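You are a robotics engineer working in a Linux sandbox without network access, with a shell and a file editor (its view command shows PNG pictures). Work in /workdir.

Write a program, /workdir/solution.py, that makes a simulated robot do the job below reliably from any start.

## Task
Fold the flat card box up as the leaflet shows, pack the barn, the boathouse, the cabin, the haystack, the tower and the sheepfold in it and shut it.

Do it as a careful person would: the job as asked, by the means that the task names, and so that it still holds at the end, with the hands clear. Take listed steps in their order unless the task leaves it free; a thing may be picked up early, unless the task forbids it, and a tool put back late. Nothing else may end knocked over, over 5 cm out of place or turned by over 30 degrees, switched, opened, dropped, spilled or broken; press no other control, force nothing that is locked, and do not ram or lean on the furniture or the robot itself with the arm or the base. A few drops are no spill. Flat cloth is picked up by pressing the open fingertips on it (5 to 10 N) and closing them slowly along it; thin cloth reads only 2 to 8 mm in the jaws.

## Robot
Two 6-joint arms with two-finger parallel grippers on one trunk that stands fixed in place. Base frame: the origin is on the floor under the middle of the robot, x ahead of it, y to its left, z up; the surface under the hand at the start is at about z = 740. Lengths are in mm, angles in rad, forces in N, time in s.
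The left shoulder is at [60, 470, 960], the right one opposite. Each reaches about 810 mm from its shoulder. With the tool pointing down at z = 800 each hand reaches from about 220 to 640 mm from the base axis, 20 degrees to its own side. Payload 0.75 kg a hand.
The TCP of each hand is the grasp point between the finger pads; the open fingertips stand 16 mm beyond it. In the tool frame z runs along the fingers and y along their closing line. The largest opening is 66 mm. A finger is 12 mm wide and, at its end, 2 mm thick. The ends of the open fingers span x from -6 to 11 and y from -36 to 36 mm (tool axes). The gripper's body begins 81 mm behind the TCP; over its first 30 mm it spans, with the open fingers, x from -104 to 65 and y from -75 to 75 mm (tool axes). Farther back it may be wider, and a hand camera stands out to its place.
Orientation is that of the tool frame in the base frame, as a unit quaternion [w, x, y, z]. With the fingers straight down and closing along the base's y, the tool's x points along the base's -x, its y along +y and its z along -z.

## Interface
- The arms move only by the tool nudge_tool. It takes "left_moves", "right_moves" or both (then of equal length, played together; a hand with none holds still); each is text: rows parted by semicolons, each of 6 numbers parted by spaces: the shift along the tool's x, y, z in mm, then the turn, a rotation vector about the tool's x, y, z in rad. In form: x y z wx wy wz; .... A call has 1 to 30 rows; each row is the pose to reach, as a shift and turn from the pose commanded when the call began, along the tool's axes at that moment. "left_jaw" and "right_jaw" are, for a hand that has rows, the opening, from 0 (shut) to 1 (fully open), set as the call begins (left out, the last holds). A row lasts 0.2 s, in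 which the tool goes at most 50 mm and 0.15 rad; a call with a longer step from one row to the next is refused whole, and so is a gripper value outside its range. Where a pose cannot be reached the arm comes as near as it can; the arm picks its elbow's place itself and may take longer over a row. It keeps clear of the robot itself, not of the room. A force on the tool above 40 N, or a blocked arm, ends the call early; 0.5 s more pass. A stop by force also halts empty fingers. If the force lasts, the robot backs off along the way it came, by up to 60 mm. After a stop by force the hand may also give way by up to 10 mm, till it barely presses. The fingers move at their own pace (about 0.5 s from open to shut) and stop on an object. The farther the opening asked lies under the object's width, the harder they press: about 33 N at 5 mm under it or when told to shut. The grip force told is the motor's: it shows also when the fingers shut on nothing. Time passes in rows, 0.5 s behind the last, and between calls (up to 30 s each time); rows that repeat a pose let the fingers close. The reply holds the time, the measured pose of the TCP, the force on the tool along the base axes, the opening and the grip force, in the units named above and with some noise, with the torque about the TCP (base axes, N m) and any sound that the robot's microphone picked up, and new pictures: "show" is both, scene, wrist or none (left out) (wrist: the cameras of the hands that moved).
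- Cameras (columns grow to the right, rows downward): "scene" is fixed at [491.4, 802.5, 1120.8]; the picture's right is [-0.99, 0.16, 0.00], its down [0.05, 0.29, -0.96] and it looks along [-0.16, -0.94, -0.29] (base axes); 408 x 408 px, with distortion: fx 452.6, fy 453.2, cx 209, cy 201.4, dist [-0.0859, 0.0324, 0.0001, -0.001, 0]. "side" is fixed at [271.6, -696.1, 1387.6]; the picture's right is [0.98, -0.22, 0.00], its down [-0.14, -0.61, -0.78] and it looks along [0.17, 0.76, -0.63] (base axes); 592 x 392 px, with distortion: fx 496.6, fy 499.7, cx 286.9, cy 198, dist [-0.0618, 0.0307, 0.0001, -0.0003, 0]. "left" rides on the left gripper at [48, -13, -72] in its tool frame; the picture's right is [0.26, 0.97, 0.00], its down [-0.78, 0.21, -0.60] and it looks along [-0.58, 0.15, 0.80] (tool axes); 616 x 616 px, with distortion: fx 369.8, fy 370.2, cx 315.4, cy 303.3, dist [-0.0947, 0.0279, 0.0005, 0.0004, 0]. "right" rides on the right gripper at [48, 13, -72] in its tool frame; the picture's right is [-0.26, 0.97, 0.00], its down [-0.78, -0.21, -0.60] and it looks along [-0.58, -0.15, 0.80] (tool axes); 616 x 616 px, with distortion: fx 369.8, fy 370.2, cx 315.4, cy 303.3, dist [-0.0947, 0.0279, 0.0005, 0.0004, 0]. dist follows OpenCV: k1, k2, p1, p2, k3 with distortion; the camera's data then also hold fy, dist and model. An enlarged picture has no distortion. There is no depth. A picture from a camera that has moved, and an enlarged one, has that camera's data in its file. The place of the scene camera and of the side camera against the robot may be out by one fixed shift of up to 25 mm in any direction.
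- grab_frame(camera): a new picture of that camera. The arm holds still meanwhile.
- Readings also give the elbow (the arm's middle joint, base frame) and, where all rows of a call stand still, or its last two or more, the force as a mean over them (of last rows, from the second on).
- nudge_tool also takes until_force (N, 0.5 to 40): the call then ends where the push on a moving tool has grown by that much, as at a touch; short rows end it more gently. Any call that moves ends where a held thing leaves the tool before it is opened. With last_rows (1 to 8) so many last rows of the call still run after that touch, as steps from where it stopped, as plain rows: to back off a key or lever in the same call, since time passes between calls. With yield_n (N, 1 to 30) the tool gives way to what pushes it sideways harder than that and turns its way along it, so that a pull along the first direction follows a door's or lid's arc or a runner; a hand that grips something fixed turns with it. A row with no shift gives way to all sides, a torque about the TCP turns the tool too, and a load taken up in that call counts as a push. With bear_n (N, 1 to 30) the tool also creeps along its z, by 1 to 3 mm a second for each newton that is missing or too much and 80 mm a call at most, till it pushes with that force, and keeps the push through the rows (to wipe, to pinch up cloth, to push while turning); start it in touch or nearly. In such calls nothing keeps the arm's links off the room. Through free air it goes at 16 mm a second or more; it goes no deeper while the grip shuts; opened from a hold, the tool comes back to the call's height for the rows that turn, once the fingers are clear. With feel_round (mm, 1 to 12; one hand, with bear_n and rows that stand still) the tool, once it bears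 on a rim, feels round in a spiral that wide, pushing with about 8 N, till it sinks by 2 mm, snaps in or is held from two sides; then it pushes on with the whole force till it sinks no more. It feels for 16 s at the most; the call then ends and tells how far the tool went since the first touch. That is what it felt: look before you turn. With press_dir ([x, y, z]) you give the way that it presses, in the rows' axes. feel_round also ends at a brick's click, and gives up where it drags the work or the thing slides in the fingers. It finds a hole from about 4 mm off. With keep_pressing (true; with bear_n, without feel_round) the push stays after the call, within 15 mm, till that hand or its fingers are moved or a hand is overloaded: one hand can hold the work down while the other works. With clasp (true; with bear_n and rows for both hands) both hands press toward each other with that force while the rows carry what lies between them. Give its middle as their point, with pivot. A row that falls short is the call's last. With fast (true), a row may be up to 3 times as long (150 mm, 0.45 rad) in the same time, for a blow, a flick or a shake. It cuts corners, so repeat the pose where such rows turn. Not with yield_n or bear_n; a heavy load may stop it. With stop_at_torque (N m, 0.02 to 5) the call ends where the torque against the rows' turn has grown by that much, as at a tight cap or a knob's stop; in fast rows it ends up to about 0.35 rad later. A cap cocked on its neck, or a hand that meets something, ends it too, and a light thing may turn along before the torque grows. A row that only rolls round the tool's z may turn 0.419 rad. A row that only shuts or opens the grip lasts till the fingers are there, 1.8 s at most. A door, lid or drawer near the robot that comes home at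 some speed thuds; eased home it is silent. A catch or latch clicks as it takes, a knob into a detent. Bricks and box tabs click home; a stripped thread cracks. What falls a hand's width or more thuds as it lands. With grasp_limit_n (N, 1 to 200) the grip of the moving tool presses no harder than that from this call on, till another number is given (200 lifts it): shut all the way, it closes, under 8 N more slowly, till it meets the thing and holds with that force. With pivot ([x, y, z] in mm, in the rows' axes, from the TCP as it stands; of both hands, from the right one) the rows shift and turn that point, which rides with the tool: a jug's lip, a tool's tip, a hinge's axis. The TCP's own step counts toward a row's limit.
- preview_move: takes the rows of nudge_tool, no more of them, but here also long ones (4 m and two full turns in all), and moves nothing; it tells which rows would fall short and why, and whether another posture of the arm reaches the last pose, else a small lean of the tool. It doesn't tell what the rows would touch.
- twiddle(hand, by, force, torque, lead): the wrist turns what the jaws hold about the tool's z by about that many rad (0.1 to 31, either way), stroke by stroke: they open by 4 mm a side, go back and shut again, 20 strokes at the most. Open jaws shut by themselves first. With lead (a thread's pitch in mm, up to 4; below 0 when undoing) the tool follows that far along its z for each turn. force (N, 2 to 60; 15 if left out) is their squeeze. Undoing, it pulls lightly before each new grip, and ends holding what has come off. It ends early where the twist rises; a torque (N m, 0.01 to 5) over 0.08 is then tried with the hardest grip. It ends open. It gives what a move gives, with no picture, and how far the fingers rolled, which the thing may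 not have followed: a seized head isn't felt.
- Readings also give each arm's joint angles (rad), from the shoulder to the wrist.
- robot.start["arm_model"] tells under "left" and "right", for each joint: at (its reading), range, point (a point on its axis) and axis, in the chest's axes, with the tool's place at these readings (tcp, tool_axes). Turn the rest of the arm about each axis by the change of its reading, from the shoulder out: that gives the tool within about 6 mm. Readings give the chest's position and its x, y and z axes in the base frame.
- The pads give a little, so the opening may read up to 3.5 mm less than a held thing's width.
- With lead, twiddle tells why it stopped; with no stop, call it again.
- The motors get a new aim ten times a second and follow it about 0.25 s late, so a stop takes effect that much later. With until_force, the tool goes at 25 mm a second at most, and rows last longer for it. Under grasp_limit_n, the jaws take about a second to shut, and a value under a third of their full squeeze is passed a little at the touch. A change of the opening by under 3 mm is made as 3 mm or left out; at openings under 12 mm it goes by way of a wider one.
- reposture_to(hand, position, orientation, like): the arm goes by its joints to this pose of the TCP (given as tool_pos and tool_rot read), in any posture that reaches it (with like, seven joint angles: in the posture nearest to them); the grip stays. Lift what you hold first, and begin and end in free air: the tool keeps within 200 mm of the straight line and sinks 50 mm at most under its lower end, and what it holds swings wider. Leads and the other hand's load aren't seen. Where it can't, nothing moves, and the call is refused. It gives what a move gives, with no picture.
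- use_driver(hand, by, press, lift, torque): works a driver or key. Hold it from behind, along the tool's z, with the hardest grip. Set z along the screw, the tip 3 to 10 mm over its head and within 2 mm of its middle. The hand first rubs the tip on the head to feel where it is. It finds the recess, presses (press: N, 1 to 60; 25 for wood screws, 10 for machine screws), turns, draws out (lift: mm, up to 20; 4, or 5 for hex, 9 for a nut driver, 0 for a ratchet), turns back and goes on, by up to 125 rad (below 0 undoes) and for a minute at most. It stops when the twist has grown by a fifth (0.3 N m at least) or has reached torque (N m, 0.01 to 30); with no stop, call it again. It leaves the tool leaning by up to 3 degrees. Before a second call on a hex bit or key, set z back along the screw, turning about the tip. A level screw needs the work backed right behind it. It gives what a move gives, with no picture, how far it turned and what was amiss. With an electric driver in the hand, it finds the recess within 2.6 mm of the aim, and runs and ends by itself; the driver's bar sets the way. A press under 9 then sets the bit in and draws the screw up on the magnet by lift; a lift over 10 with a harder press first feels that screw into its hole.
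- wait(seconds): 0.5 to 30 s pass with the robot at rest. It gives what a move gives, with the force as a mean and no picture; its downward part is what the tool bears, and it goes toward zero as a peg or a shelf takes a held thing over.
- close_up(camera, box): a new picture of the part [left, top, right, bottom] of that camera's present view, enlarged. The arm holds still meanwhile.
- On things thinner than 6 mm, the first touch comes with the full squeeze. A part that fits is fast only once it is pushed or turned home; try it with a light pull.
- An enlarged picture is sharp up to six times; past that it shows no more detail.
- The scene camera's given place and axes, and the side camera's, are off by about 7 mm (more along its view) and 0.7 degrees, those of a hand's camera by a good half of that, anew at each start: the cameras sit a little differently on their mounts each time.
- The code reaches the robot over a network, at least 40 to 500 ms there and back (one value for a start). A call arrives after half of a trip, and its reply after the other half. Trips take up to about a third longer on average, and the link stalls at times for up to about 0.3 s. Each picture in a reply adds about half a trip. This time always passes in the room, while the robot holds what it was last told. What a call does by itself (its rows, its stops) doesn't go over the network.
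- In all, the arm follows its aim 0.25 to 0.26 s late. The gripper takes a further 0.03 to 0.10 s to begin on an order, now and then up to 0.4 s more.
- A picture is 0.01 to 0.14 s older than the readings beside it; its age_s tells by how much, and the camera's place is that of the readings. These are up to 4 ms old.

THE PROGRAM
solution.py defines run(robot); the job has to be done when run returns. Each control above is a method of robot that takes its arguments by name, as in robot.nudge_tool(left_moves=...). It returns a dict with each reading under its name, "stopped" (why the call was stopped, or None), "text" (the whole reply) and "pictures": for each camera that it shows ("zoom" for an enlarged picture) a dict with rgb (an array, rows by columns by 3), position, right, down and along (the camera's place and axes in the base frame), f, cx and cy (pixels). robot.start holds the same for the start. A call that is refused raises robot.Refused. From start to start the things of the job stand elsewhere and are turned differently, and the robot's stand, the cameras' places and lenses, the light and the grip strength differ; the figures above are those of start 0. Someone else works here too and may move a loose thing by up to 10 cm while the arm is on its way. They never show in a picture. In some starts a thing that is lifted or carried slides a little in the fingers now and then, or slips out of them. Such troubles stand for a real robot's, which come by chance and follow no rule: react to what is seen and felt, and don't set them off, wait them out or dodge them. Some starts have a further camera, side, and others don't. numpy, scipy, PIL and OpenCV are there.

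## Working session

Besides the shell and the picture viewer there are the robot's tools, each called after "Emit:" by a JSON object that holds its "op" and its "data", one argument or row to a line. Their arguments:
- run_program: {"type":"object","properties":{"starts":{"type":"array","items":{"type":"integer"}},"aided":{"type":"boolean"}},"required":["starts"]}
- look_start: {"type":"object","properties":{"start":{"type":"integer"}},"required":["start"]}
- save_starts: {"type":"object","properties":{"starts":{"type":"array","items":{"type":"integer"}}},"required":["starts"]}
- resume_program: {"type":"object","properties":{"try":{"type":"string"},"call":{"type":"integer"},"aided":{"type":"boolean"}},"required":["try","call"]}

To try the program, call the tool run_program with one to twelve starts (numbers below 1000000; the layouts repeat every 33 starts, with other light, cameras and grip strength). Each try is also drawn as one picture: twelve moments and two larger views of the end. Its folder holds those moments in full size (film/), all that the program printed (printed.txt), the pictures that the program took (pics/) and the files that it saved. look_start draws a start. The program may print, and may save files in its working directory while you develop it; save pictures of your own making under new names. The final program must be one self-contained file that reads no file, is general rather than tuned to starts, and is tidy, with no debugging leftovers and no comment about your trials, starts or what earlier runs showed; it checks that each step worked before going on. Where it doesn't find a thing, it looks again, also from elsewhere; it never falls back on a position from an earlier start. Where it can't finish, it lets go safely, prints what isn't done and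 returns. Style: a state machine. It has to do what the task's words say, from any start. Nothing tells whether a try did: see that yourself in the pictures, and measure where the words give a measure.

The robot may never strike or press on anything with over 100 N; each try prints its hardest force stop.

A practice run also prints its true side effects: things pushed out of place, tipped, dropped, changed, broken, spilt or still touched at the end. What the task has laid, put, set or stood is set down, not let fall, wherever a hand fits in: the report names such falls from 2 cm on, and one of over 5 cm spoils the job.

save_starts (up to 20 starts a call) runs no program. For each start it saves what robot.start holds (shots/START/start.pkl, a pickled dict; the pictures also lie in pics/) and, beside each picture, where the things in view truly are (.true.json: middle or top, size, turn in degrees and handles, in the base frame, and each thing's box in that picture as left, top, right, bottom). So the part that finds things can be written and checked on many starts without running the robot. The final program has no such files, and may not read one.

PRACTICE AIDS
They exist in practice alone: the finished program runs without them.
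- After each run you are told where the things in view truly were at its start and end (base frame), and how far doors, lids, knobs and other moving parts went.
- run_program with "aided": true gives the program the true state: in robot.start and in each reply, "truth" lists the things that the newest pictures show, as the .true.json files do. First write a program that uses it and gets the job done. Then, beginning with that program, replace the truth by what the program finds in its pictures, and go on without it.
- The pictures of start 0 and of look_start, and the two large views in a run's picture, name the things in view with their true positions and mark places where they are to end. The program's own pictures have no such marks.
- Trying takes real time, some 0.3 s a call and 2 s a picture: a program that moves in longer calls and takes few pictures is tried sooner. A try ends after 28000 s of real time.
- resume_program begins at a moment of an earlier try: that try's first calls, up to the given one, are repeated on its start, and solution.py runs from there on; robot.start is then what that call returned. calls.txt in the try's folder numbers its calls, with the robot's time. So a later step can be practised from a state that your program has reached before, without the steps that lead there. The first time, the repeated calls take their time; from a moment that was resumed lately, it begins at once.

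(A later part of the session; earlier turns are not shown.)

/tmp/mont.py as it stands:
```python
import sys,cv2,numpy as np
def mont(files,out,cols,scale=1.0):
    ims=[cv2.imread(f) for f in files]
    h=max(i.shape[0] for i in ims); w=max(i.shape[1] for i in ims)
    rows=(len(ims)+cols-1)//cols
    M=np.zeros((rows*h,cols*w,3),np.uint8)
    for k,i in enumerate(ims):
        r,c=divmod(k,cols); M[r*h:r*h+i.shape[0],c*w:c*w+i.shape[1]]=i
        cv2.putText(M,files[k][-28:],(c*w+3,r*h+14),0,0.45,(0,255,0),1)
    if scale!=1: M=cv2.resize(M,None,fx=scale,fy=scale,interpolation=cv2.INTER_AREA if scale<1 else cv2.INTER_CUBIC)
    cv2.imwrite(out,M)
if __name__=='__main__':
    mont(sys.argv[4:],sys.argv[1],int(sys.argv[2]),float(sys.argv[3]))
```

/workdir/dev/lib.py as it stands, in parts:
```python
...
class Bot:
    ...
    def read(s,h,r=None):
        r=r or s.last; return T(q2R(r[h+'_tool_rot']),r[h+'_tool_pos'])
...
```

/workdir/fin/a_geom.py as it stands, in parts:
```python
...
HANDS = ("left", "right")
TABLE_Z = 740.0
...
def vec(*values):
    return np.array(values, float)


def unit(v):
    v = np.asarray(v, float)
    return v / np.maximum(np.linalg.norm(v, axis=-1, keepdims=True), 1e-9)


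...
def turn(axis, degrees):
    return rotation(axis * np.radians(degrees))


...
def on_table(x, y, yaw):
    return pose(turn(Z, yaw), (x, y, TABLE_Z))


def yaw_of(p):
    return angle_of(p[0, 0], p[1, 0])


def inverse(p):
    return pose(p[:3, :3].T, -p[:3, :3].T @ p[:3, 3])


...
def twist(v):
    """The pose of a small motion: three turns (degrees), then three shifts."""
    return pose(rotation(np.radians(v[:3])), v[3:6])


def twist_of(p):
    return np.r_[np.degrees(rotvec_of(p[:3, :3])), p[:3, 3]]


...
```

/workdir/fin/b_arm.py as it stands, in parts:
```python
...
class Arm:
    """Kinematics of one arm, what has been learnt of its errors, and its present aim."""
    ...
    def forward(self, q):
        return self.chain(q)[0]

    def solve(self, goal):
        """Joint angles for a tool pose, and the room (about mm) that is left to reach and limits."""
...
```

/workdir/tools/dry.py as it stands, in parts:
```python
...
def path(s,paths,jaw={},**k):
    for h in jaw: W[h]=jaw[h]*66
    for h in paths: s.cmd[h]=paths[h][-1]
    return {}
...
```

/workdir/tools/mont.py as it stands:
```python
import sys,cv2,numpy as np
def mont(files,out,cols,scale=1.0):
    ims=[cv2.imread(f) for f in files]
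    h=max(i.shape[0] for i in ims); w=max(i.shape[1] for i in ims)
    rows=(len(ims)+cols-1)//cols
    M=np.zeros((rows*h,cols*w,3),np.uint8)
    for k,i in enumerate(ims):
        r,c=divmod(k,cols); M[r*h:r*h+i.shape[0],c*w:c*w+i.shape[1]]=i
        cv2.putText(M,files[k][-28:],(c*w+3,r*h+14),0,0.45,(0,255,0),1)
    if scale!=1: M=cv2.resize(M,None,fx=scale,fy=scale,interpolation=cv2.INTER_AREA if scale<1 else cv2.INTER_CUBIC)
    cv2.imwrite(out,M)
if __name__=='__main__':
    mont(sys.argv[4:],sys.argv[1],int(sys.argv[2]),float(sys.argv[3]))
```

View /workdir/v/a.png

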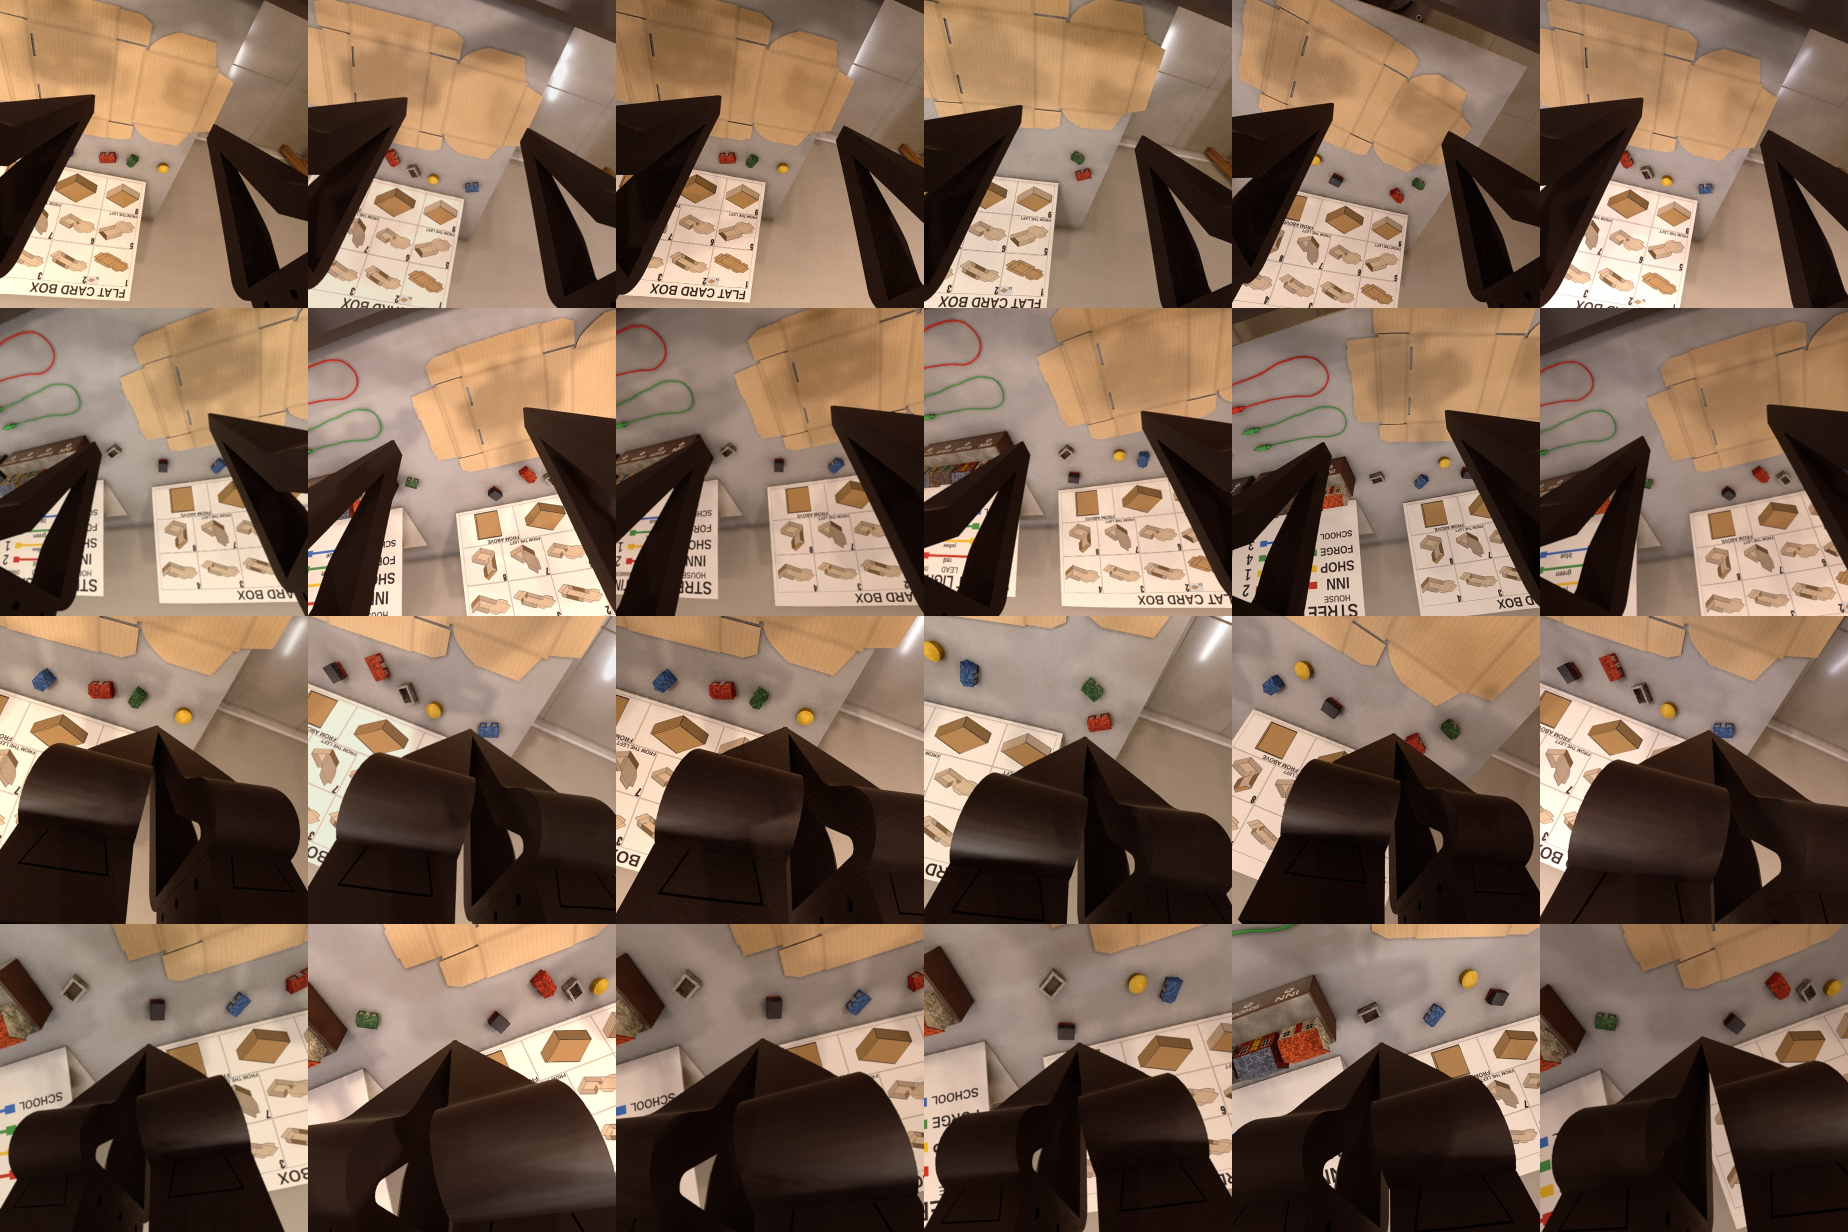

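```bash
cd /workdir; cat > /tmp/a.py <<'E'
import pickle,cv2,numpy as np
def ch(rgb):
    l=np.log(cv2.GaussianBlur(rgb.astype(np.float32),(0,0),0.8)+8); return l.mean(2),l[...,0]-l[...,2],l[...,1]-(l[...,0]+l[...,2])/2
ims=[]
def hist(rgb):
    L,a,b=ch(rgb); m=L>np.log(70)
    H,_,_=np.histogram2d(b[m],a[m],bins=(40,150),range=((-.2,.2),(-.3,1.2))); H=np.log(H+1); H=(255-255*H/H.max()).astype(np.uint8); H=cv2.cvtColor(cv2.resize(H,None,fx=1.5,fy=1.5),cv2.COLOR_GRAY2BGR)
    for x in (0,.5,1): cv2.line(H,(int((x+.3)*150),0),(int((x+.3)*150),6),(0,0,255))
    cv2.line(H,(0,30),(8,30),(0,0,255)); cv2.rectangle(H,(0,0),(300,300),(255,0,0)); return H
rows=[]
for s in range(0,40):
    d=pickle.load(open('shots/%d/start.pkl'%s,'rb'))
    rows.append(np.hstack([hist(d['pictures'][h]['rgb']) for h in('left','right')]))
cv2.imwrite('v/a.png',np.hstack([np.vstack(rows[i*10:i*10+10]) for i in range(4)]))
E
python3 /tmp/a.py
```

```text
(no output)
```

View /workdir/v/a.png

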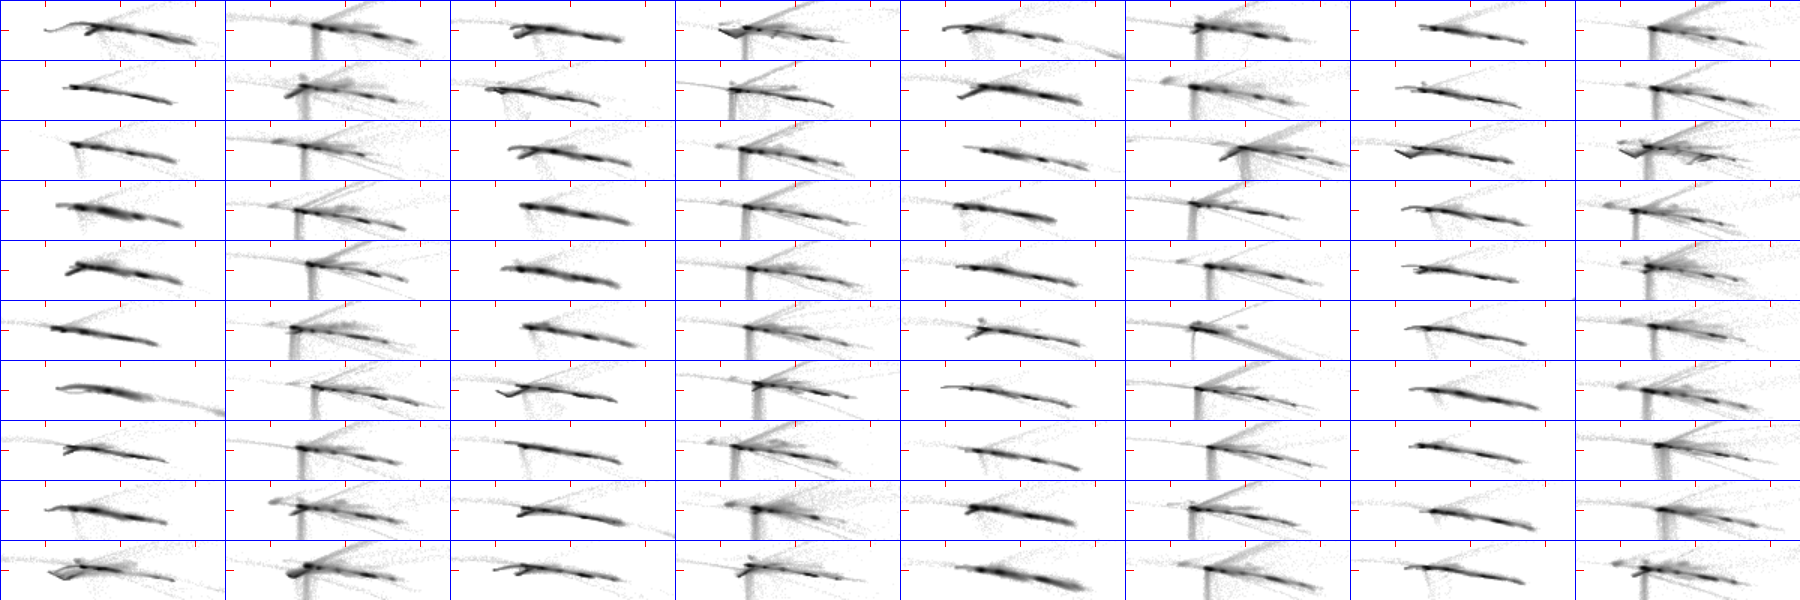

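```bash
cd /workdir; cat > /tmp/a.py <<'E'
import pickle,cv2,numpy as np
def ch(rgb):
    l=np.log(cv2.GaussianBlur(rgb.astype(np.float32),(0,0),0.6)+8); return l.mean(2),l[...,0]-l[...,2],l[...,1]-(l[...,0]+l[...,2])/2
rows=[]
for s,i in ((13,6),(8,14)):
    d=pickle.load(open('runs/055_start%d/log.pkl'%s,'rb')); im=d['log'][i]['pic']['rgb'][:320]; L,a,b=ch(im)
    g=lambda v:cv2.cvtColor(np.clip(v,0,255).astype(np.uint8),cv2.COLOR_GRAY2RGB)
    rows.append(np.hstack([im,g(a*300)]))
cv2.imwrite('v/a.png',cv2.resize(np.vstack(rows),None,fx=1.5,fy=1.5,interpolation=cv2.INTER_CUBIC)[...,::-1])
E
python3 /tmp/a.py
```

```text
(no output)
```

View /workdir/v/a.png

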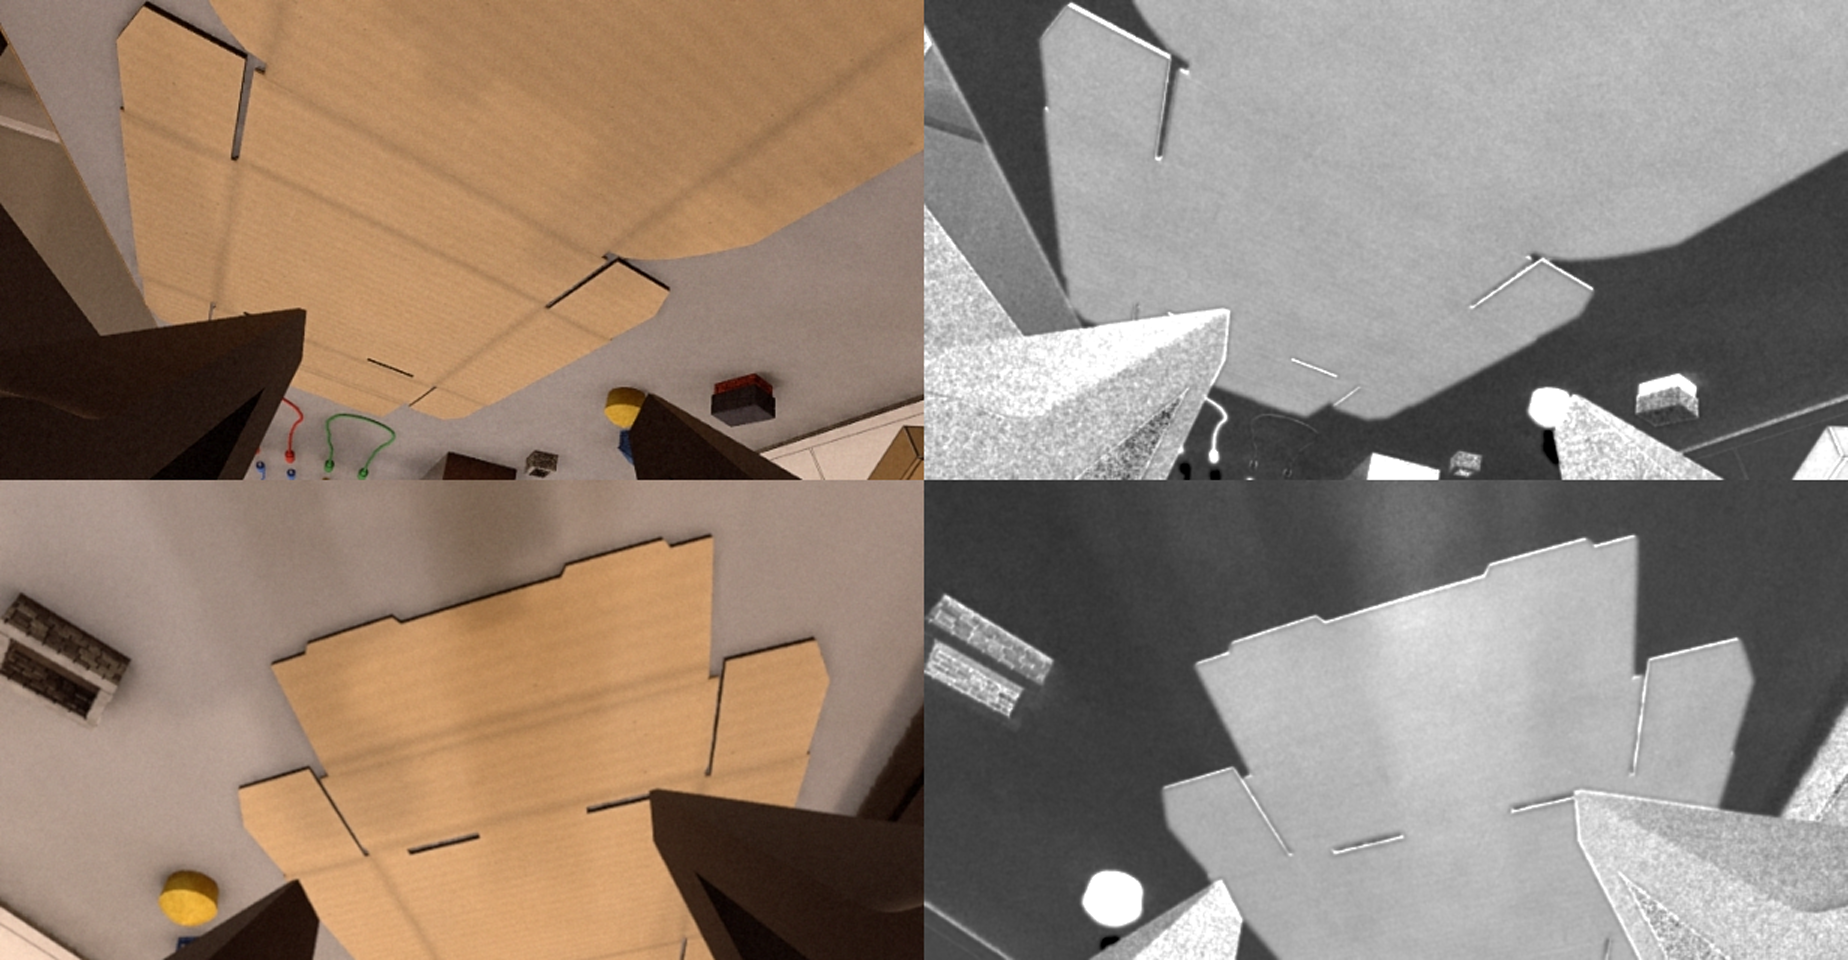

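```bash
cd /workdir; ls runs/047*/pics runs/048*/pics runs/043*/pics runs/054*/pics | head -90 | tr '\n' ' '; python3 tools/mont.py v/a.png 3 1.0 $(ls runs/043*/pics/*zoom*.png | sed -n '8p;16p') $(ls runs/047*/pics/*zoom*.png | sed -n '2p;7p') $(ls runs/048*/pics/*zoom*.png | tail -1) $(ls runs/054*/pics/*zoom*.png | tail -1)
```

```text
runs/043_start19/pics: 150_zoom.json 150_zoom.png 159_zoom.json 159_zoom.png 164_zoom.json 164_zoom.png 169_zoom.json 169_zoom.png 172_zoom.json 172_zoom.png 174_zoom.json 174_zoom.png 177_zoom.json 177_zoom.png 179_zoom.json 179_zoom.png  runs/047_start19/pics: 243_zoom.json 243_zoom.png 247_zoom.json 247_zoom.png 249_zoom.json 249_zoom.png 256_zoom.json 256_zoom.png 260_zoom.json 260_zoom.png 262_zoom.json 262_zoom.png 267_zoom.json 267_zoom.png 269_zoom.json 269_zoom.png 273_side.json 273_side.png 276_side.json 276_side.png 279_side.json 279_side.png 281_side.json 281_side.png  runs/048_start19/pics: 283_side.json 283_side.png 289_zoom.json 289_zoom.png 292_zoom.json 292_zoom.png 296_zoom.json 296_zoom.png 298_zoom.json 298_zoom.png 302_zoom.json 302_zoom.png 306_zoom.json 306_zoom.png 309_zoom.json 309_zoom.png 315_zoom.json 315_zoom.png 318_zoom.json 318_zoom.png 321_zoom.json 321_zoom.png 323_zoom.json 323_zoom.png 328_zoom.json 328_zoom.png 332_zoom.json 332_zoom.png 335_zoom.json 335_zoom.png 340_zoom.json 340_zoom.png 344_zoom.json 344_zoom.png  runs/054_start19/pics: 409_zoom.json 409_zoom.png 411_zoom.json 411_zoom.png 413_zoom.json 413_zoom.png 415_zoom.json 415_zoom.png 418_zoom.json 
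```

View /workdir/v/a.png

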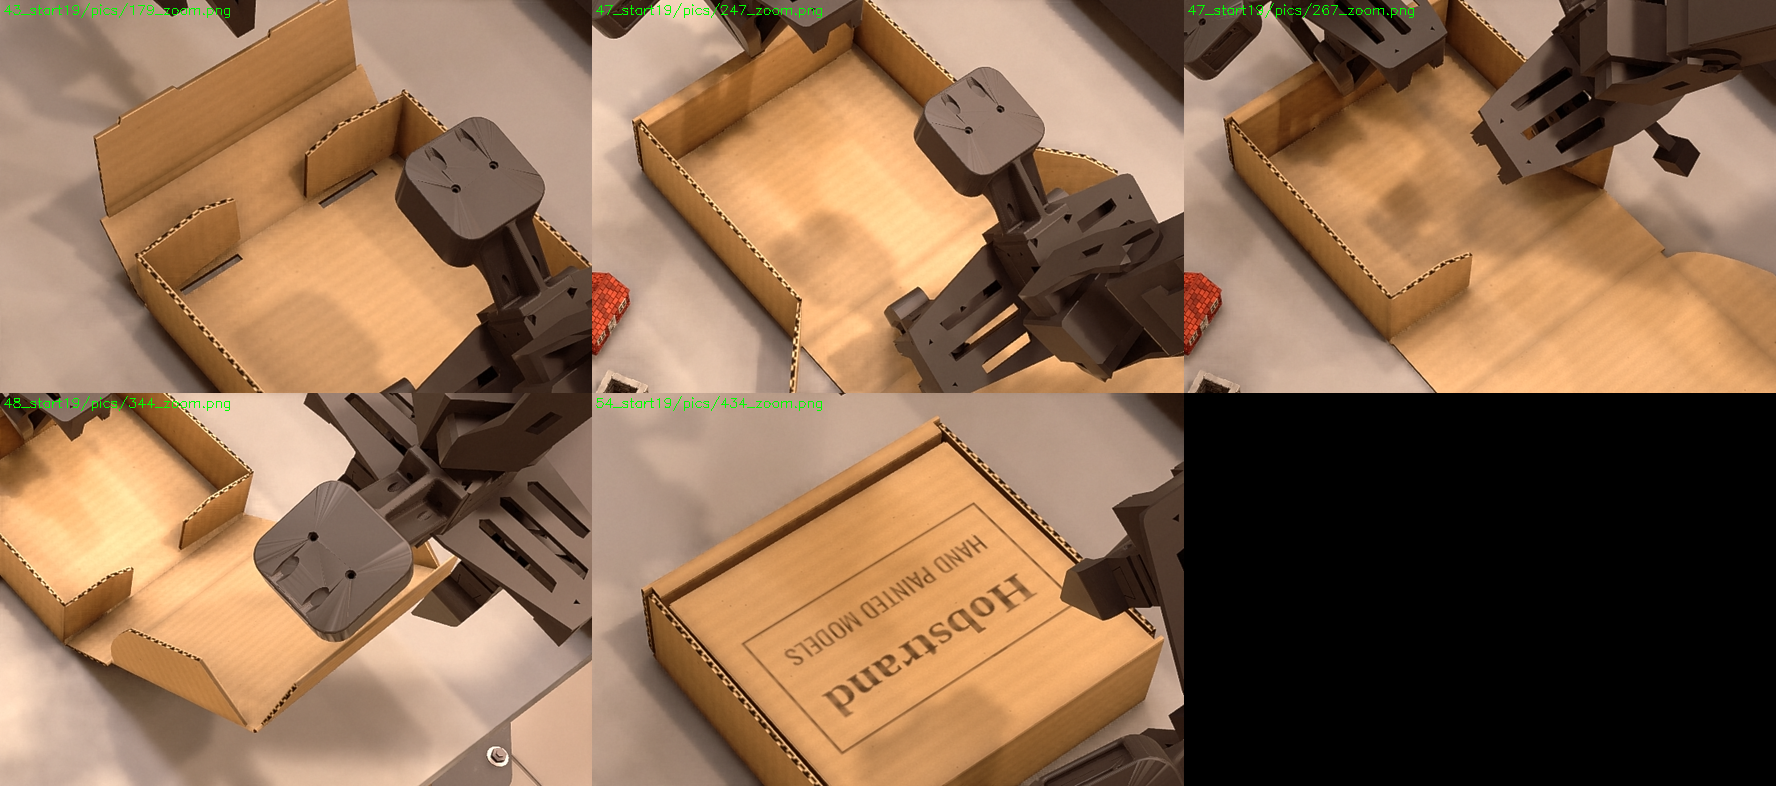

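```bash
cd /workdir; cat > fin/c_box.py <<'E'


# ------------------------------------------------------------------------------------- the box

CARD = 3.0


def mirrored(outline):
    return [(-x, y) for x, y in outline][::-1]


def symmetric(half):
    return half + mirrored(half)


SIDE = [(81.5, -73.4), (130.5, -73.4), (130.5, 73.4), (81.5, 73.4)]
FRONT_EAR = [(84.8, -73.4), (84.8, -132.8), (118.6, -132.8), (128.6, -112.7), (128.6, -73.4)]
BACK_EAR = [(84.8, 73.4), (128.6, 73.4), (128.6, 110.2), (118.5, 130.2), (84.8, 130.2)]
WING = [(77, 132.4), (87.1, 134.8), (98.1, 144), (108.8, 159.3), (118, 177.5), (118, 246.7), (77, 263)]
SLOT = [(26, -72), (26, -67.3), (62, -67.3), (62, -72)]

# panel: (the panel it hangs on, a point of the crease, the crease's axis, outline), all as laid flat
PANELS = {
    "floor": (None, (0, 0), X, symmetric([(81.5, -76.5), (81.5, 76.5)])),
    "right side": ("floor", (81.5, 0), -Y, SIDE),
    "left side": ("floor", (-81.5, 0), Y, mirrored(SIDE)),
    "right front ear": ("right side", (0, -73.4), -X, FRONT_EAR),
    "left front ear": ("left side", (0, -73.4), -X, mirrored(FRONT_EAR)),
    "right back ear": ("right side", (0, 73.4), X, BACK_EAR),
    "left back ear": ("left side", (0, 73.4), X, mirrored(BACK_EAR)),
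    "front wall": ("floor", (0, -76.5), -X, symmetric([(82.9, -125.6), (82.9, -82), (81.5, -76.5)])),
    "wall top": ("front wall", (0, -125.6), -X, symmetric([(78.7, -132.4), (78.7, -125.6)])),
    "inner wall": ("wall top", (0, -132.4), -X,
                   symmetric([(26, -179), (28, -182), (59, -182), (61, -179), (75.9, -179), (78.7, -132.4)])),
    "back wall": ("floor", (0, 76.5), X, symmetric([(81.4, 76.5), (81.4, 125.7)])),
    "lid": ("back wall", (0, 125.7), X, symmetric([(77, 125.7), (77, 268.6)])),
    "right lid wing": ("lid", (77, 0), -Y, WING),
    "left lid wing": ("lid", (-77, 0), Y, mirrored(WING)),
    "lid flap": ("lid", (0, 268.6), X, symmetric([(72.7, 268.6), (60.5, 310.2)])),
}
PLAN_SCALE, PLAN_CORNER = 4, vec(-140, -190)


def draw_plan():
    """The flat blank as a picture of panel numbers, -1 where there is no card."""
    plan = np.full((510 * PLAN_SCALE, 280 * PLAN_SCALE), -1, np.int16)
    shapes = [(i, panel[3]) for i, panel in enumerate(PANELS.values())] + [(-1, SLOT), (-1, mirrored(SLOT))]
    for number, outline in shapes:
        cv2.fillPoly(plan, [np.round((np.array(outline) - PLAN_CORNER) * PLAN_SCALE).astype(np.int32)], number)
    return plan


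PLAN = draw_plan()


def panel_at(points):
    cells = np.nan_to_num((points[..., :2] - PLAN_CORNER) * PLAN_SCALE)
    cells = np.clip(np.round(cells), 0, np.array(PLAN.shape[::-1]) - 1).astype(int)
    return PLAN[cells[..., 1], cells[..., 0]]


def sample_edges(spacing=3.0):
    """Points along the panels' edges at half thickness, their outward normals, and their panels."""
    points, normals, owners = [], [], []
    shapes = [(i, panel[3]) for i, panel in enumerate(PANELS.values())] + [(0, SLOT), (0, mirrored(SLOT))]
    for number, outline in shapes:
        corners = np.column_stack([outline, np.full(len(outline), CARD / 2)])
        for a, b in zip(corners, np.roll(corners, -1, axis=0)):
            count = int(np.linalg.norm(b - a) / spacing)
            for i in range(count if count > 1 else 0):
                points.append(a + (i + 0.5) / count * (b - a))
                normals.append(np.cross(unit(b - a), Z))
                owners.append(number)
    return np.array(points), np.array(normals), np.array(owners)


EDGE_POINTS, EDGE_NORMALS, EDGE_PANELS = sample_edges()
EDGE_IS_CUT = panel_at(EDGE_POINTS + EDGE_NORMALS) < 0
E
cat > fin/d_see.py <<'E'


# -------------------------------------------------------------------------------------- seeing

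CARD_WARMTH = 0.40          # log(red / blue) of card, less that of the grey table


class Picture:
    """A hand camera's picture, split into brightness and two colour channels."""

    def __init__(self, data, arm):
        self.data, self.arm = data, arm
        self.read = arm.solve(arm.reading)[0]
        self.rgb = cv2.GaussianBlur(data["rgb"].astype(np.float32), (0, 0), 0.7)
        red, green, blue = np.log(self.rgb + 14).transpose(2, 0, 1)
        self.light, self.warm, self.green = green, red - blue, green - (red + blue) / 2
        dark = self.rgb[..., 0] < 0.42 * np.percentile(self.rgb[..., 0], 80)
        bulky = cv2.morphologyEx(dark.astype(np.uint8), cv2.MORPH_OPEN, np.ones((11, 11)))
        self.clear = cv2.erode(1 - bulky, np.ones((11, 11)), borderValue=0).astype(np.float32)
        if arm.grey is None:
            arm.grey = self.table_colour()
        self.warm -= arm.grey[0]
        self.green -= arm.grey[1]

    def table_colour(self):
        """The colour that is common in the picture and has card's colour common beside it."""
        usable = (self.clear > 0) & (self.rgb.max(axis=2) < 245)
        counts, bounds = np.histogram(self.warm[usable], np.arange(-0.6, 1.6, 0.01))
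        counts = cv2.GaussianBlur(counts.astype(float), (0, 0), 3).ravel()
        step = round(100 * CARD_WARMTH)
        table = usable & (np.abs(self.warm - bounds[np.argmax(counts[:-step] * counts[step:])]) < 0.08)
        return np.median(self.warm[table]), np.median(self.green[table])

    def camera(self):
        return self.arm.forward(self.read + self.arm.offset) @ self.arm.mount

    def project(self, points, camera=None):
        """Pixels of points; those behind the camera land outside the picture."""
        camera = self.camera() if camera is None else camera
        local = (np.asarray(points, float) - camera[:3, 3]) @ camera[:3, :3]
        flat = local[..., :2] / np.maximum(local[..., 2:], 1e-3)
        x, y = np.moveaxis(np.clip(flat, -2, 2), -1, 0)
        k1, k2, p1, p2, _ = self.data["dist"]
        square = x * x + y * y
        radial = 1 + k1 * square + k2 * square ** 2
        u = x * radial + 2 * p1 * x * y + p2 * (square + 2 * x * x)
        v = y * radial + p1 * (square + 2 * y * y) + 2 * p2 * x * y
        return np.stack([self.data["f"] * u + self.data["cx"], self.data["fy"] * v + self.data["cy"]], axis=-1)

    def cardness(self):
        """1 on card, -1 on other things, 0 where the robot is in the way."""
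        card = (np.abs(self.warm - CARD_WARMTH - 0.05) < 0.22) & (np.abs(self.green - 0.04) < 0.08)
        return (2 * card - 1).astype(np.float32) * self.clear


def sample(image, pixels):
    return map_coordinates(image, [pixels[..., 1], pixels[..., 0]], order=1)


def grid(xs, ys, z):
    x, y = np.meshgrid(xs, ys)
    return np.stack([x, y, np.full(x.shape, z)], axis=-1)


def match_blank(pictures, yaws):
    """Rough pose of the flat blank: its shape is slid over the pictures laid out on the table."""
    cell, half = 4.0, 340.0
    xs, ys = np.arange(-240, 960, cell), np.arange(-760, 700, cell)
    table = grid(xs, ys, TABLE_Z + CARD)
    seen = sum(sample(p.cardness(), p.project(table)) for p in pictures)
    span = np.arange(-half, half + 1, cell)
    best = (-np.inf, None)
    for yaw in yaws:
        shape = (panel_at(grid(span, span, 0.0) @ turn(Z, yaw)) >= 0).astype(np.float32)
        pattern = 2 * shape - cv2.dilate(shape, np.ones((13, 13)))
        _, score, _, (column, row) = cv2.minMaxLoc(cv2.matchTemplate(seen, pattern, cv2.TM_CCORR))
        if score > best[0]:
            best = score, on_table(xs[column] + half, ys[row] + half, yaw)
    return best[1]


def strongest_drop(image, pixels, normals, radius):
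    """How far along each normal the image falls most steeply, and by how much."""
    offsets = np.arange(-radius - 1.5, radius + 1.6, 0.5)
    profile = sample(image, pixels[:, None] + normals[:, None] * offsets[:, None])
    drop = profile[:, :-4] - profile[:, 4:]
    peak = drop[:, 1:-1].argmax(axis=1) + 1
    before, top, after = (drop[np.arange(len(peak)), peak + i] for i in (-1, 0, 1))
    between = np.clip(0.5 * (before - after) / np.minimum(before - 2 * top + after, -1e-6), -1, 1)
    return offsets[peak + 2] + 0.5 * between, top


def image_normals(picture, camera, points, tangents, outwards):
    pixels = picture.project(points, camera)
    along = unit(picture.project(points + tangents, camera) - pixels)
    normals = along[:, ::-1] * [1, -1]
    way = np.sum(normals * (picture.project(points + outwards, camera) - pixels), axis=1)
    return pixels, normals * np.where(way < 0, -1, 1)[:, None]


def fit_camera(picture, camera):
    """The camera's pose against the flat blank, and the covariance of a small twist of it."""
    points, outwards = EDGE_POINTS[EDGE_IS_CUT] + Z * CARD / 2, EDGE_NORMALS[EDGE_IS_CUT]
    rim = np.all([panel_at(points + reach * outwards) < 0 for reach in (4, 7, 10)], axis=0)
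    tan = picture.rgb[..., 0] + 14 - np.exp(picture.arm.grey[0]) * (picture.rgb[..., 2] + 14)
    tan = np.where(picture.warm > 2 * CARD_WARMTH + 0.2, 0, tan) / np.percentile(tan, 90)
    for radius in (24, 16, 10, 6, 4, 3, 2, 2):
        pixels, normals = image_normals(picture, camera, points, np.cross(outwards, Z), outwards)
        found, drop = strongest_drop(tan, pixels, normals, radius)
        targets = pixels + normals * found[:, None]
        visible = (sample(picture.clear, pixels) > 0.5) & (rim | (radius < 4))
        good = visible & (sample(picture.clear, targets) > 0.5) & (drop > 0.15)
        if good.sum() < 40:
            return None
        facing = np.sum(unit(camera[:3, 3] - points) * outwards, axis=1) > 0.1
        weights = np.where(facing & (radius < 4), 0.4, 1.0)[good]

        def misses(v):
            moved = picture.project(points[good], camera @ twist(v))
            return np.r_[np.sum((moved - targets[good]) * normals[good], axis=1) * weights, v * 0.02]

        fit = least_squares(misses, np.zeros(6), loss="cauchy", f_scale=max(0.5, radius / 5), max_nfev=12)
        camera = camera @ twist(fit.x)
    if np.sum(np.abs(fit.fun[:-6]) < 1) < 0.6 * visible.sum():
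        return None
    return camera, 4 * np.linalg.inv(fit.jac.T @ fit.jac)
E
cat > tools/off.py <<'E'
"""offline access to the final-style code"""
import sys,pickle,glob,time
import numpy as np
np.set_printoptions(precision=2,suppress=True,linewidth=220)
def load(*parts):
    G={}
    exec(''.join(open(sorted(glob.glob('/workdir/fin/%s*.py'%p))[0]).read() for p in parts),G); return G
E
sed -i 's/^        self.drift = np.zeros(6) .*/&\n        self.grey = None                # how its camera shows the colour of the table/' fin/b_arm.py
cat > /tmp/a.py <<'E'
import sys; sys.path.insert(0,'/workdir/tools')
from off import *
globals().update(load('a_','b_','c_','d_'))
out={}
for s in (12,19,45,8,13,52):
    d=pickle.load(open('runs/055_start%d/log.pkl'%s,'rb')); arms={h:Arm(h,d['start']) for h in HANDS}; P=[]
    for l in d['log']:
        a=arms[l['hand']]; a.reading=l['reading']; P.append(Picture(l['pic'],a))
    t=time.time(); B=match_blank(P[:4],np.arange(-180,180,4)); tr=d['log'][0]['truth']['flat card box']
    print(s,B[:2,3],round(yaw_of(B)),tr['centre'],tr['yaw'],[np.array(a.grey) for a in arms.values()],'%.1f'%(time.time()-t)); out[s]=[]
    for p,l in zip(P,d['log']):
        Bi=match_blank([p],yaw_of(B)+np.arange(-9,10,3)); r=fit_camera(p,inverse(Bi)@p.camera())
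        out[s].append((l['hand'],p.read,r))
        if s in(13,): print('  ',l['hand'],l['tag'],Bi[:2,3],round(yaw_of(Bi)),None if r is None else (twist_of(inverse(p.camera())@B@r[0]),np.sqrt(np.diag(r[1]))))
    print('  ',''.join('x' if r is None else '.' for _,_,r in out[s]),'%.1f'%(time.time()-t))
pickle.dump(out,open('/tmp/fits.pkl','wb'))
E
python3 /tmp/a.py
```

```text
12 [372. -44.] 4 [383.0, -34.0, 741.0] 3.0 [array([ 0.26, -0.  ], dtype=float32), array([ 0.15, -0.  ], dtype=float32)] 0.4
   .................... 2.8
19 [392. -52.] 4 [369.0, -51.0, 741.0] 2.0 [array([ 0.21, -0.02], dtype=float32), array([ 0.19, -0.03], dtype=float32)] 0.4
   .................... 2.8
45 [368. -36.] 4 [383.0, -34.0, 741.0] 3.0 [array([ 0.29, -0.01], dtype=float32), array([ 0.24, -0.02], dtype=float32)] 0.5
   .....x.......x...... 3.0
8 [344. -48.] 8 [335.0, -37.0, 741.0] 7.0 [array([ 0.19, -0.01], dtype=float32), array([ 0.2 , -0.02], dtype=float32)] 0.5
   ........x..........x 2.8
13 [368.   8.] -16 [349.0, -4.0, 741.0] -11.0 [array([ 0.22, -0.02], dtype=float32), array([ 0.18, -0.02], dtype=float32)] 0.5
   left over0 [372.  12.] -16 (array([ 4.37, -2.37,  1.57, 15.66, 32.83,  9.59]), array([0.22, 0.19, 0.11, 1.63, 1.7 , 0.54]))
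   right over0 [344. -24.] -13 (array([-1.36,  0.19,  3.32, 27.97, -3.56,  0.95]), array([0.36, 0.36, 0.22, 2.81, 2.55, 0.87]))
   left over1 [348.  16.] -16 (array([ 3.86, -2.6 , -0.94,  1.06, 30.74, 17.14]), array([1.13, 0.83, 0.41, 5.11, 5.63, 3.25]))
   right over1 [ 308. -136.] -22 None
   left fine0 [348.   4.] -16 (array([ 3.6 , -1.53, -0.23,  8.46, 34.44, 13.01]), array([0.34, 0.25, 0.18, 1.27, 1.77, 0.39]))
   left fine1 [316.   4.] -19 (array([ 0.36,  0.85, -1.66, -2.94, 58.1 ,  8.15]), array([0.14, 0.23, 0.21, 1.28, 0.74, 1.08]))
   left fine2 [340.  56.] -22 (array([ -1.84,  -0.54,  -1.5 ,  47.43,  10.08, -13.07]), array([0.12, 0.12, 0.18, 1.  , 0.7 , 0.49]))
   left fine3 [320.  32.] -19 (array([ -1.21,   3.1 ,   1.28,   8.04, -31.86, -41.72]), array([0.2 , 0.1 , 0.2 , 0.55, 1.14, 0.35]))
   left fine4 [348.  36.] -16 None
   left fine5 [332.   8.] -22 (array([ 1.18, -0.74, -3.28, 31.73, 17.05, 11.42]), array([0.38, 0.42, 0.19, 2.01, 1.54, 1.43]))
   left fine6 [360.   8.] -16 (array([ 4.19,  1.06,  0.01, -9.23, 37.29, -8.8 ]), array([0.16, 0.3 , 0.17, 1.51, 0.8 , 0.54]))
   left fine7 [348.  20.] -16 (array([ -1.35,  -1.41,  -2.31,  29.88,   6.61, -18.19]), array([0.18, 0.34, 0.19, 1.86, 0.69, 0.86]))
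   right fine0 [352. -20.] -13 (array([-1.47,  0.47,  3.24, 23.56, -3.94,  2.17]), array([0.63, 0.61, 0.4 , 2.91, 2.82, 1.75]))
   right fine1 [364.  56.] -10 (array([ -5.22,  -0.73,   0.27,   7.57, -23.39,   9.26]), array([0.11, 0.14, 0.12, 0.58, 1.07, 1.02]))
   right fine2 [348.  -4.] -13 (array([-0.63, -3.88, -0.96,  9.67,  3.35, 11.42]), array([0.07, 0.1 , 0.18, 0.79, 0.56, 0.51]))
   right fine3 [360.  24.] -7 None
   right fine4 [352. -16.] -16 (array([ 1.46, -0.41,  3.36,  4.33, -7.57, -3.12]), array([1.39, 1.6 , 0.68, 5.25, 4.47, 2.49]))
   right fine5 [360. -20.] -16 (array([  1.12,   0.25,   2.45,  -4.35, -20.85, -15.1 ]), array([0.48, 0.31, 0.14, 1.23, 1.48, 0.88]))
   right fine6 [344. -32.] -13 (array([-2.85, -2.05, -0.01, 12.35,  0.99, 11.17]), array([0.49, 0.18, 0.32, 0.92, 2.06, 0.89]))
   right fine7 [344.   0.] -13 (array([-1.3 , -4.08, -1.59, -3.28,  2.57, 13.96]), array([0.13, 0.16, 0.17, 1.12, 0.67, 0.86]))
   ...x....x......x.... 2.9
52 [392. -44.] 4 [369.0, -51.0, 741.0] 2.0 [array([ 0.19, -0.03], dtype=float32), array([ 0.22, -0.03], dtype=float32)] 0.4
   .................... 2.4
```

```bash
cd /workdir; cat > /tmp/b.py <<'E'
import sys; sys.path.insert(0,'/workdir/tools')
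from off import *
globals().update(load('a_','b_','c_','d_'))
F=pickle.load(open('/tmp/fits.pkl','rb')); CAL={}
def solve(arms,obs,B0,floor=(0.08,0.4),extra=None):
    Ws=[np.linalg.inv(np.linalg.cholesky(r[1]+np.diag([floor[0]**2]*3+[floor[1]**2]*3))) for _,_,r in obs]
    def res(v,raw=False):
        B=on_table(*(B0+v[24:27])); out=[]
        for (h,q,r),W in zip(obs,Ws):
            u=v[12*HANDS.index(h):][:12]; a=arms[h]; e=twist_of(inverse(B@r[0])@a.forward(q+np.radians(u[:6]))@a.given_mount@twist(u[6:]))
            out.append(e if raw else W@e)
        if raw: return np.array(out)
        return np.r_[np.concatenate(out),v[:24]/np.tile([3]*6+[.3]*3+[3]*3,2)]
    f=least_squares(res,np.zeros(27),loss='soft_l1'); return f,res
for s,fs in F.items():
    d=pickle.load(open('runs/055_start%d/log.pkl'%s,'rb')); arms={h:Arm(h,d['start']) for h in HANDS}; tr=d['log'][0]['truth']['flat card box']
    obs=[o for o in fs if o[2] is not None]; B0=np.r_[tr['centre'][:2],tr['yaw']]
    f,res=solve(arms,obs,B0); sd=np.sqrt(np.diag(np.linalg.inv(f.jac.T@f.jac)))
    print(s,'box err',f.x[24:],'rms',np.sqrt(np.mean(f.fun[:-24]**2)).round(2)); print('   L',f.x[:12]); print('   R',f.x[12:24])
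    CAL[s]=(f.x,B0)
    if s==19:
        print(sd)
        for o,e,w in zip(obs,res(f.x,True),f.fun[:-24].reshape(-1,6)): print(o[0],e,np.linalg.norm(w).round(1))
pickle.dump(CAL,open('/tmp/cal.pkl','wb'))
E
python3 /tmp/b.py
```

```text
12 box err [-1.28 -2.15 -0.5 ] rms 1.37
   L [ 1.16  0.49 -0.45 -2.9  -0.12  2.2  -0.06  0.3   0.14  0.42  4.1  -1.89]
   R [ 1.28  0.88 -0.77 -4.69  1.13  1.94  0.01 -0.17 -0.12  4.    0.07 -7.07]
19 box err [-2.08 -3.3  -0.82] rms 1.11
   L [-0.83 -0.53  0.42  3.92 -0.83 -0.63 -0.23  0.    0.    0.69  1.78 -2.13]
   R [-2.29 -0.74  1.11  4.83  0.69 -2.59 -0.38  0.18  0.07  2.28 -1.43  5.71]
[0.09 0.17 0.22 0.08 0.06 0.32 0.07 0.19 0.24 0.57 0.53 0.69 0.14 0.16 0.18 0.06 0.08 0.36 0.08 0.21 0.27 0.51 0.52 0.53 0.79 1.04 0.1 ]
left [-0.2   0.03  0.15 -1.15 -1.6  -0.18] 2.0
right [0.2  0.08 0.06 0.68 1.64 1.11] 2.7
left [-0.16  0.    0.06 -1.1  -0.78 -1.94] 1.8
right [-0.42  0.35  0.01 -2.09 -2.24 -3.22] 2.6
left [-0.12  0.11 -0.02  0.15 -0.03 -1.53] 3.2
left [-0.07 -0.13  0.34 -0.21 -1.23 -0.7 ] 2.9
left [ 0.01  0.11 -0.17 -0.74  0.28  0.33] 2.1
left [ 0.19 -0.35  0.09  2.14  2.15 -3.7 ] 2.2
left [-0.03  0.06 -0.26  0.35 -0.21  0.5 ] 2.4
left [-0.77 -0.63  0.61  2.1  -3.29 -0.09] 3.6
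left [-0.56 -0.1   0.08 -0.9   0.24  0.03] 5.7
left [-0.03 -0.21 -0.28  1.81 -0.26 -0.18] 1.3
right [ 0.15  0.03  0.1  -0.16  1.2  -0.74] 1.6
right [-0.37  0.3  -0.43 -1.04 -2.18  0.69] 2.3
right [-0.05 -0.02  0.28  0.76  0.15  0.67] 3.1
right [ 0.01  0.11  0.21 -0.06  0.52  0.21] 2.2
right [ 0.02  0.27 -0.1  -0.87 -0.07 -1.06] 2.3
right [-0.79 -0.11  0.08  0.33 -2.69 -1.15] 2.2
right [ 0.07 -0.11 -0.15 -0.12  0.07 -0.28] 2.0
right [ 0.07 -0.09 -0.01 -1.24  0.63  0.22] 2.9
45 box err [-2.21 -2.3  -0.58] rms 2.07
   L [ 1.28  0.58 -0.47 -3.02 -0.11  1.9  -0.03 -0.24 -0.15 -3.91  2.84  1.7 ]
   R [ 1.33  0.73 -0.62 -4.69  1.15  1.9  -0.01 -0.82 -0.31  5.06 -0.41  5.73]
8 box err [-6.41 -2.3  -0.17] rms 0.95
   L [ 0.46  0.18 -0.24 -0.85  2.03 -0.14  0.17 -0.08 -0.05 -0.93 -2.78 -1.21]
   R [ 1.43  0.53 -0.26 -4.46  1.67 -2.02  0.26  0.01 -0.02  0.18 -0.48 -3.02]
13 box err [ 4.66 -0.61  0.25] rms 0.93
   L [-1.76 -0.31  0.23  4.08 -0.47  0.76  0.42  0.47  0.22  0.26  1.84 -6.66]
   R [ 0.26  0.11  0.09 -0.37 -2.25 -2.34 -0.04  0.61  0.2   1.03 -0.82 -0.01]
52 box err [-2.74 -3.3  -0.9 ] rms 0.82
   L [-0.74 -0.46  0.38  3.83 -0.8  -0.57 -0.13 -0.03  0.01 -3.51 -0.7   1.15]
   R [-2.21 -0.99  1.32  4.73  0.69 -2.11 -0.04  0.12  0.09 -3.89  1.43  0.75]
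```

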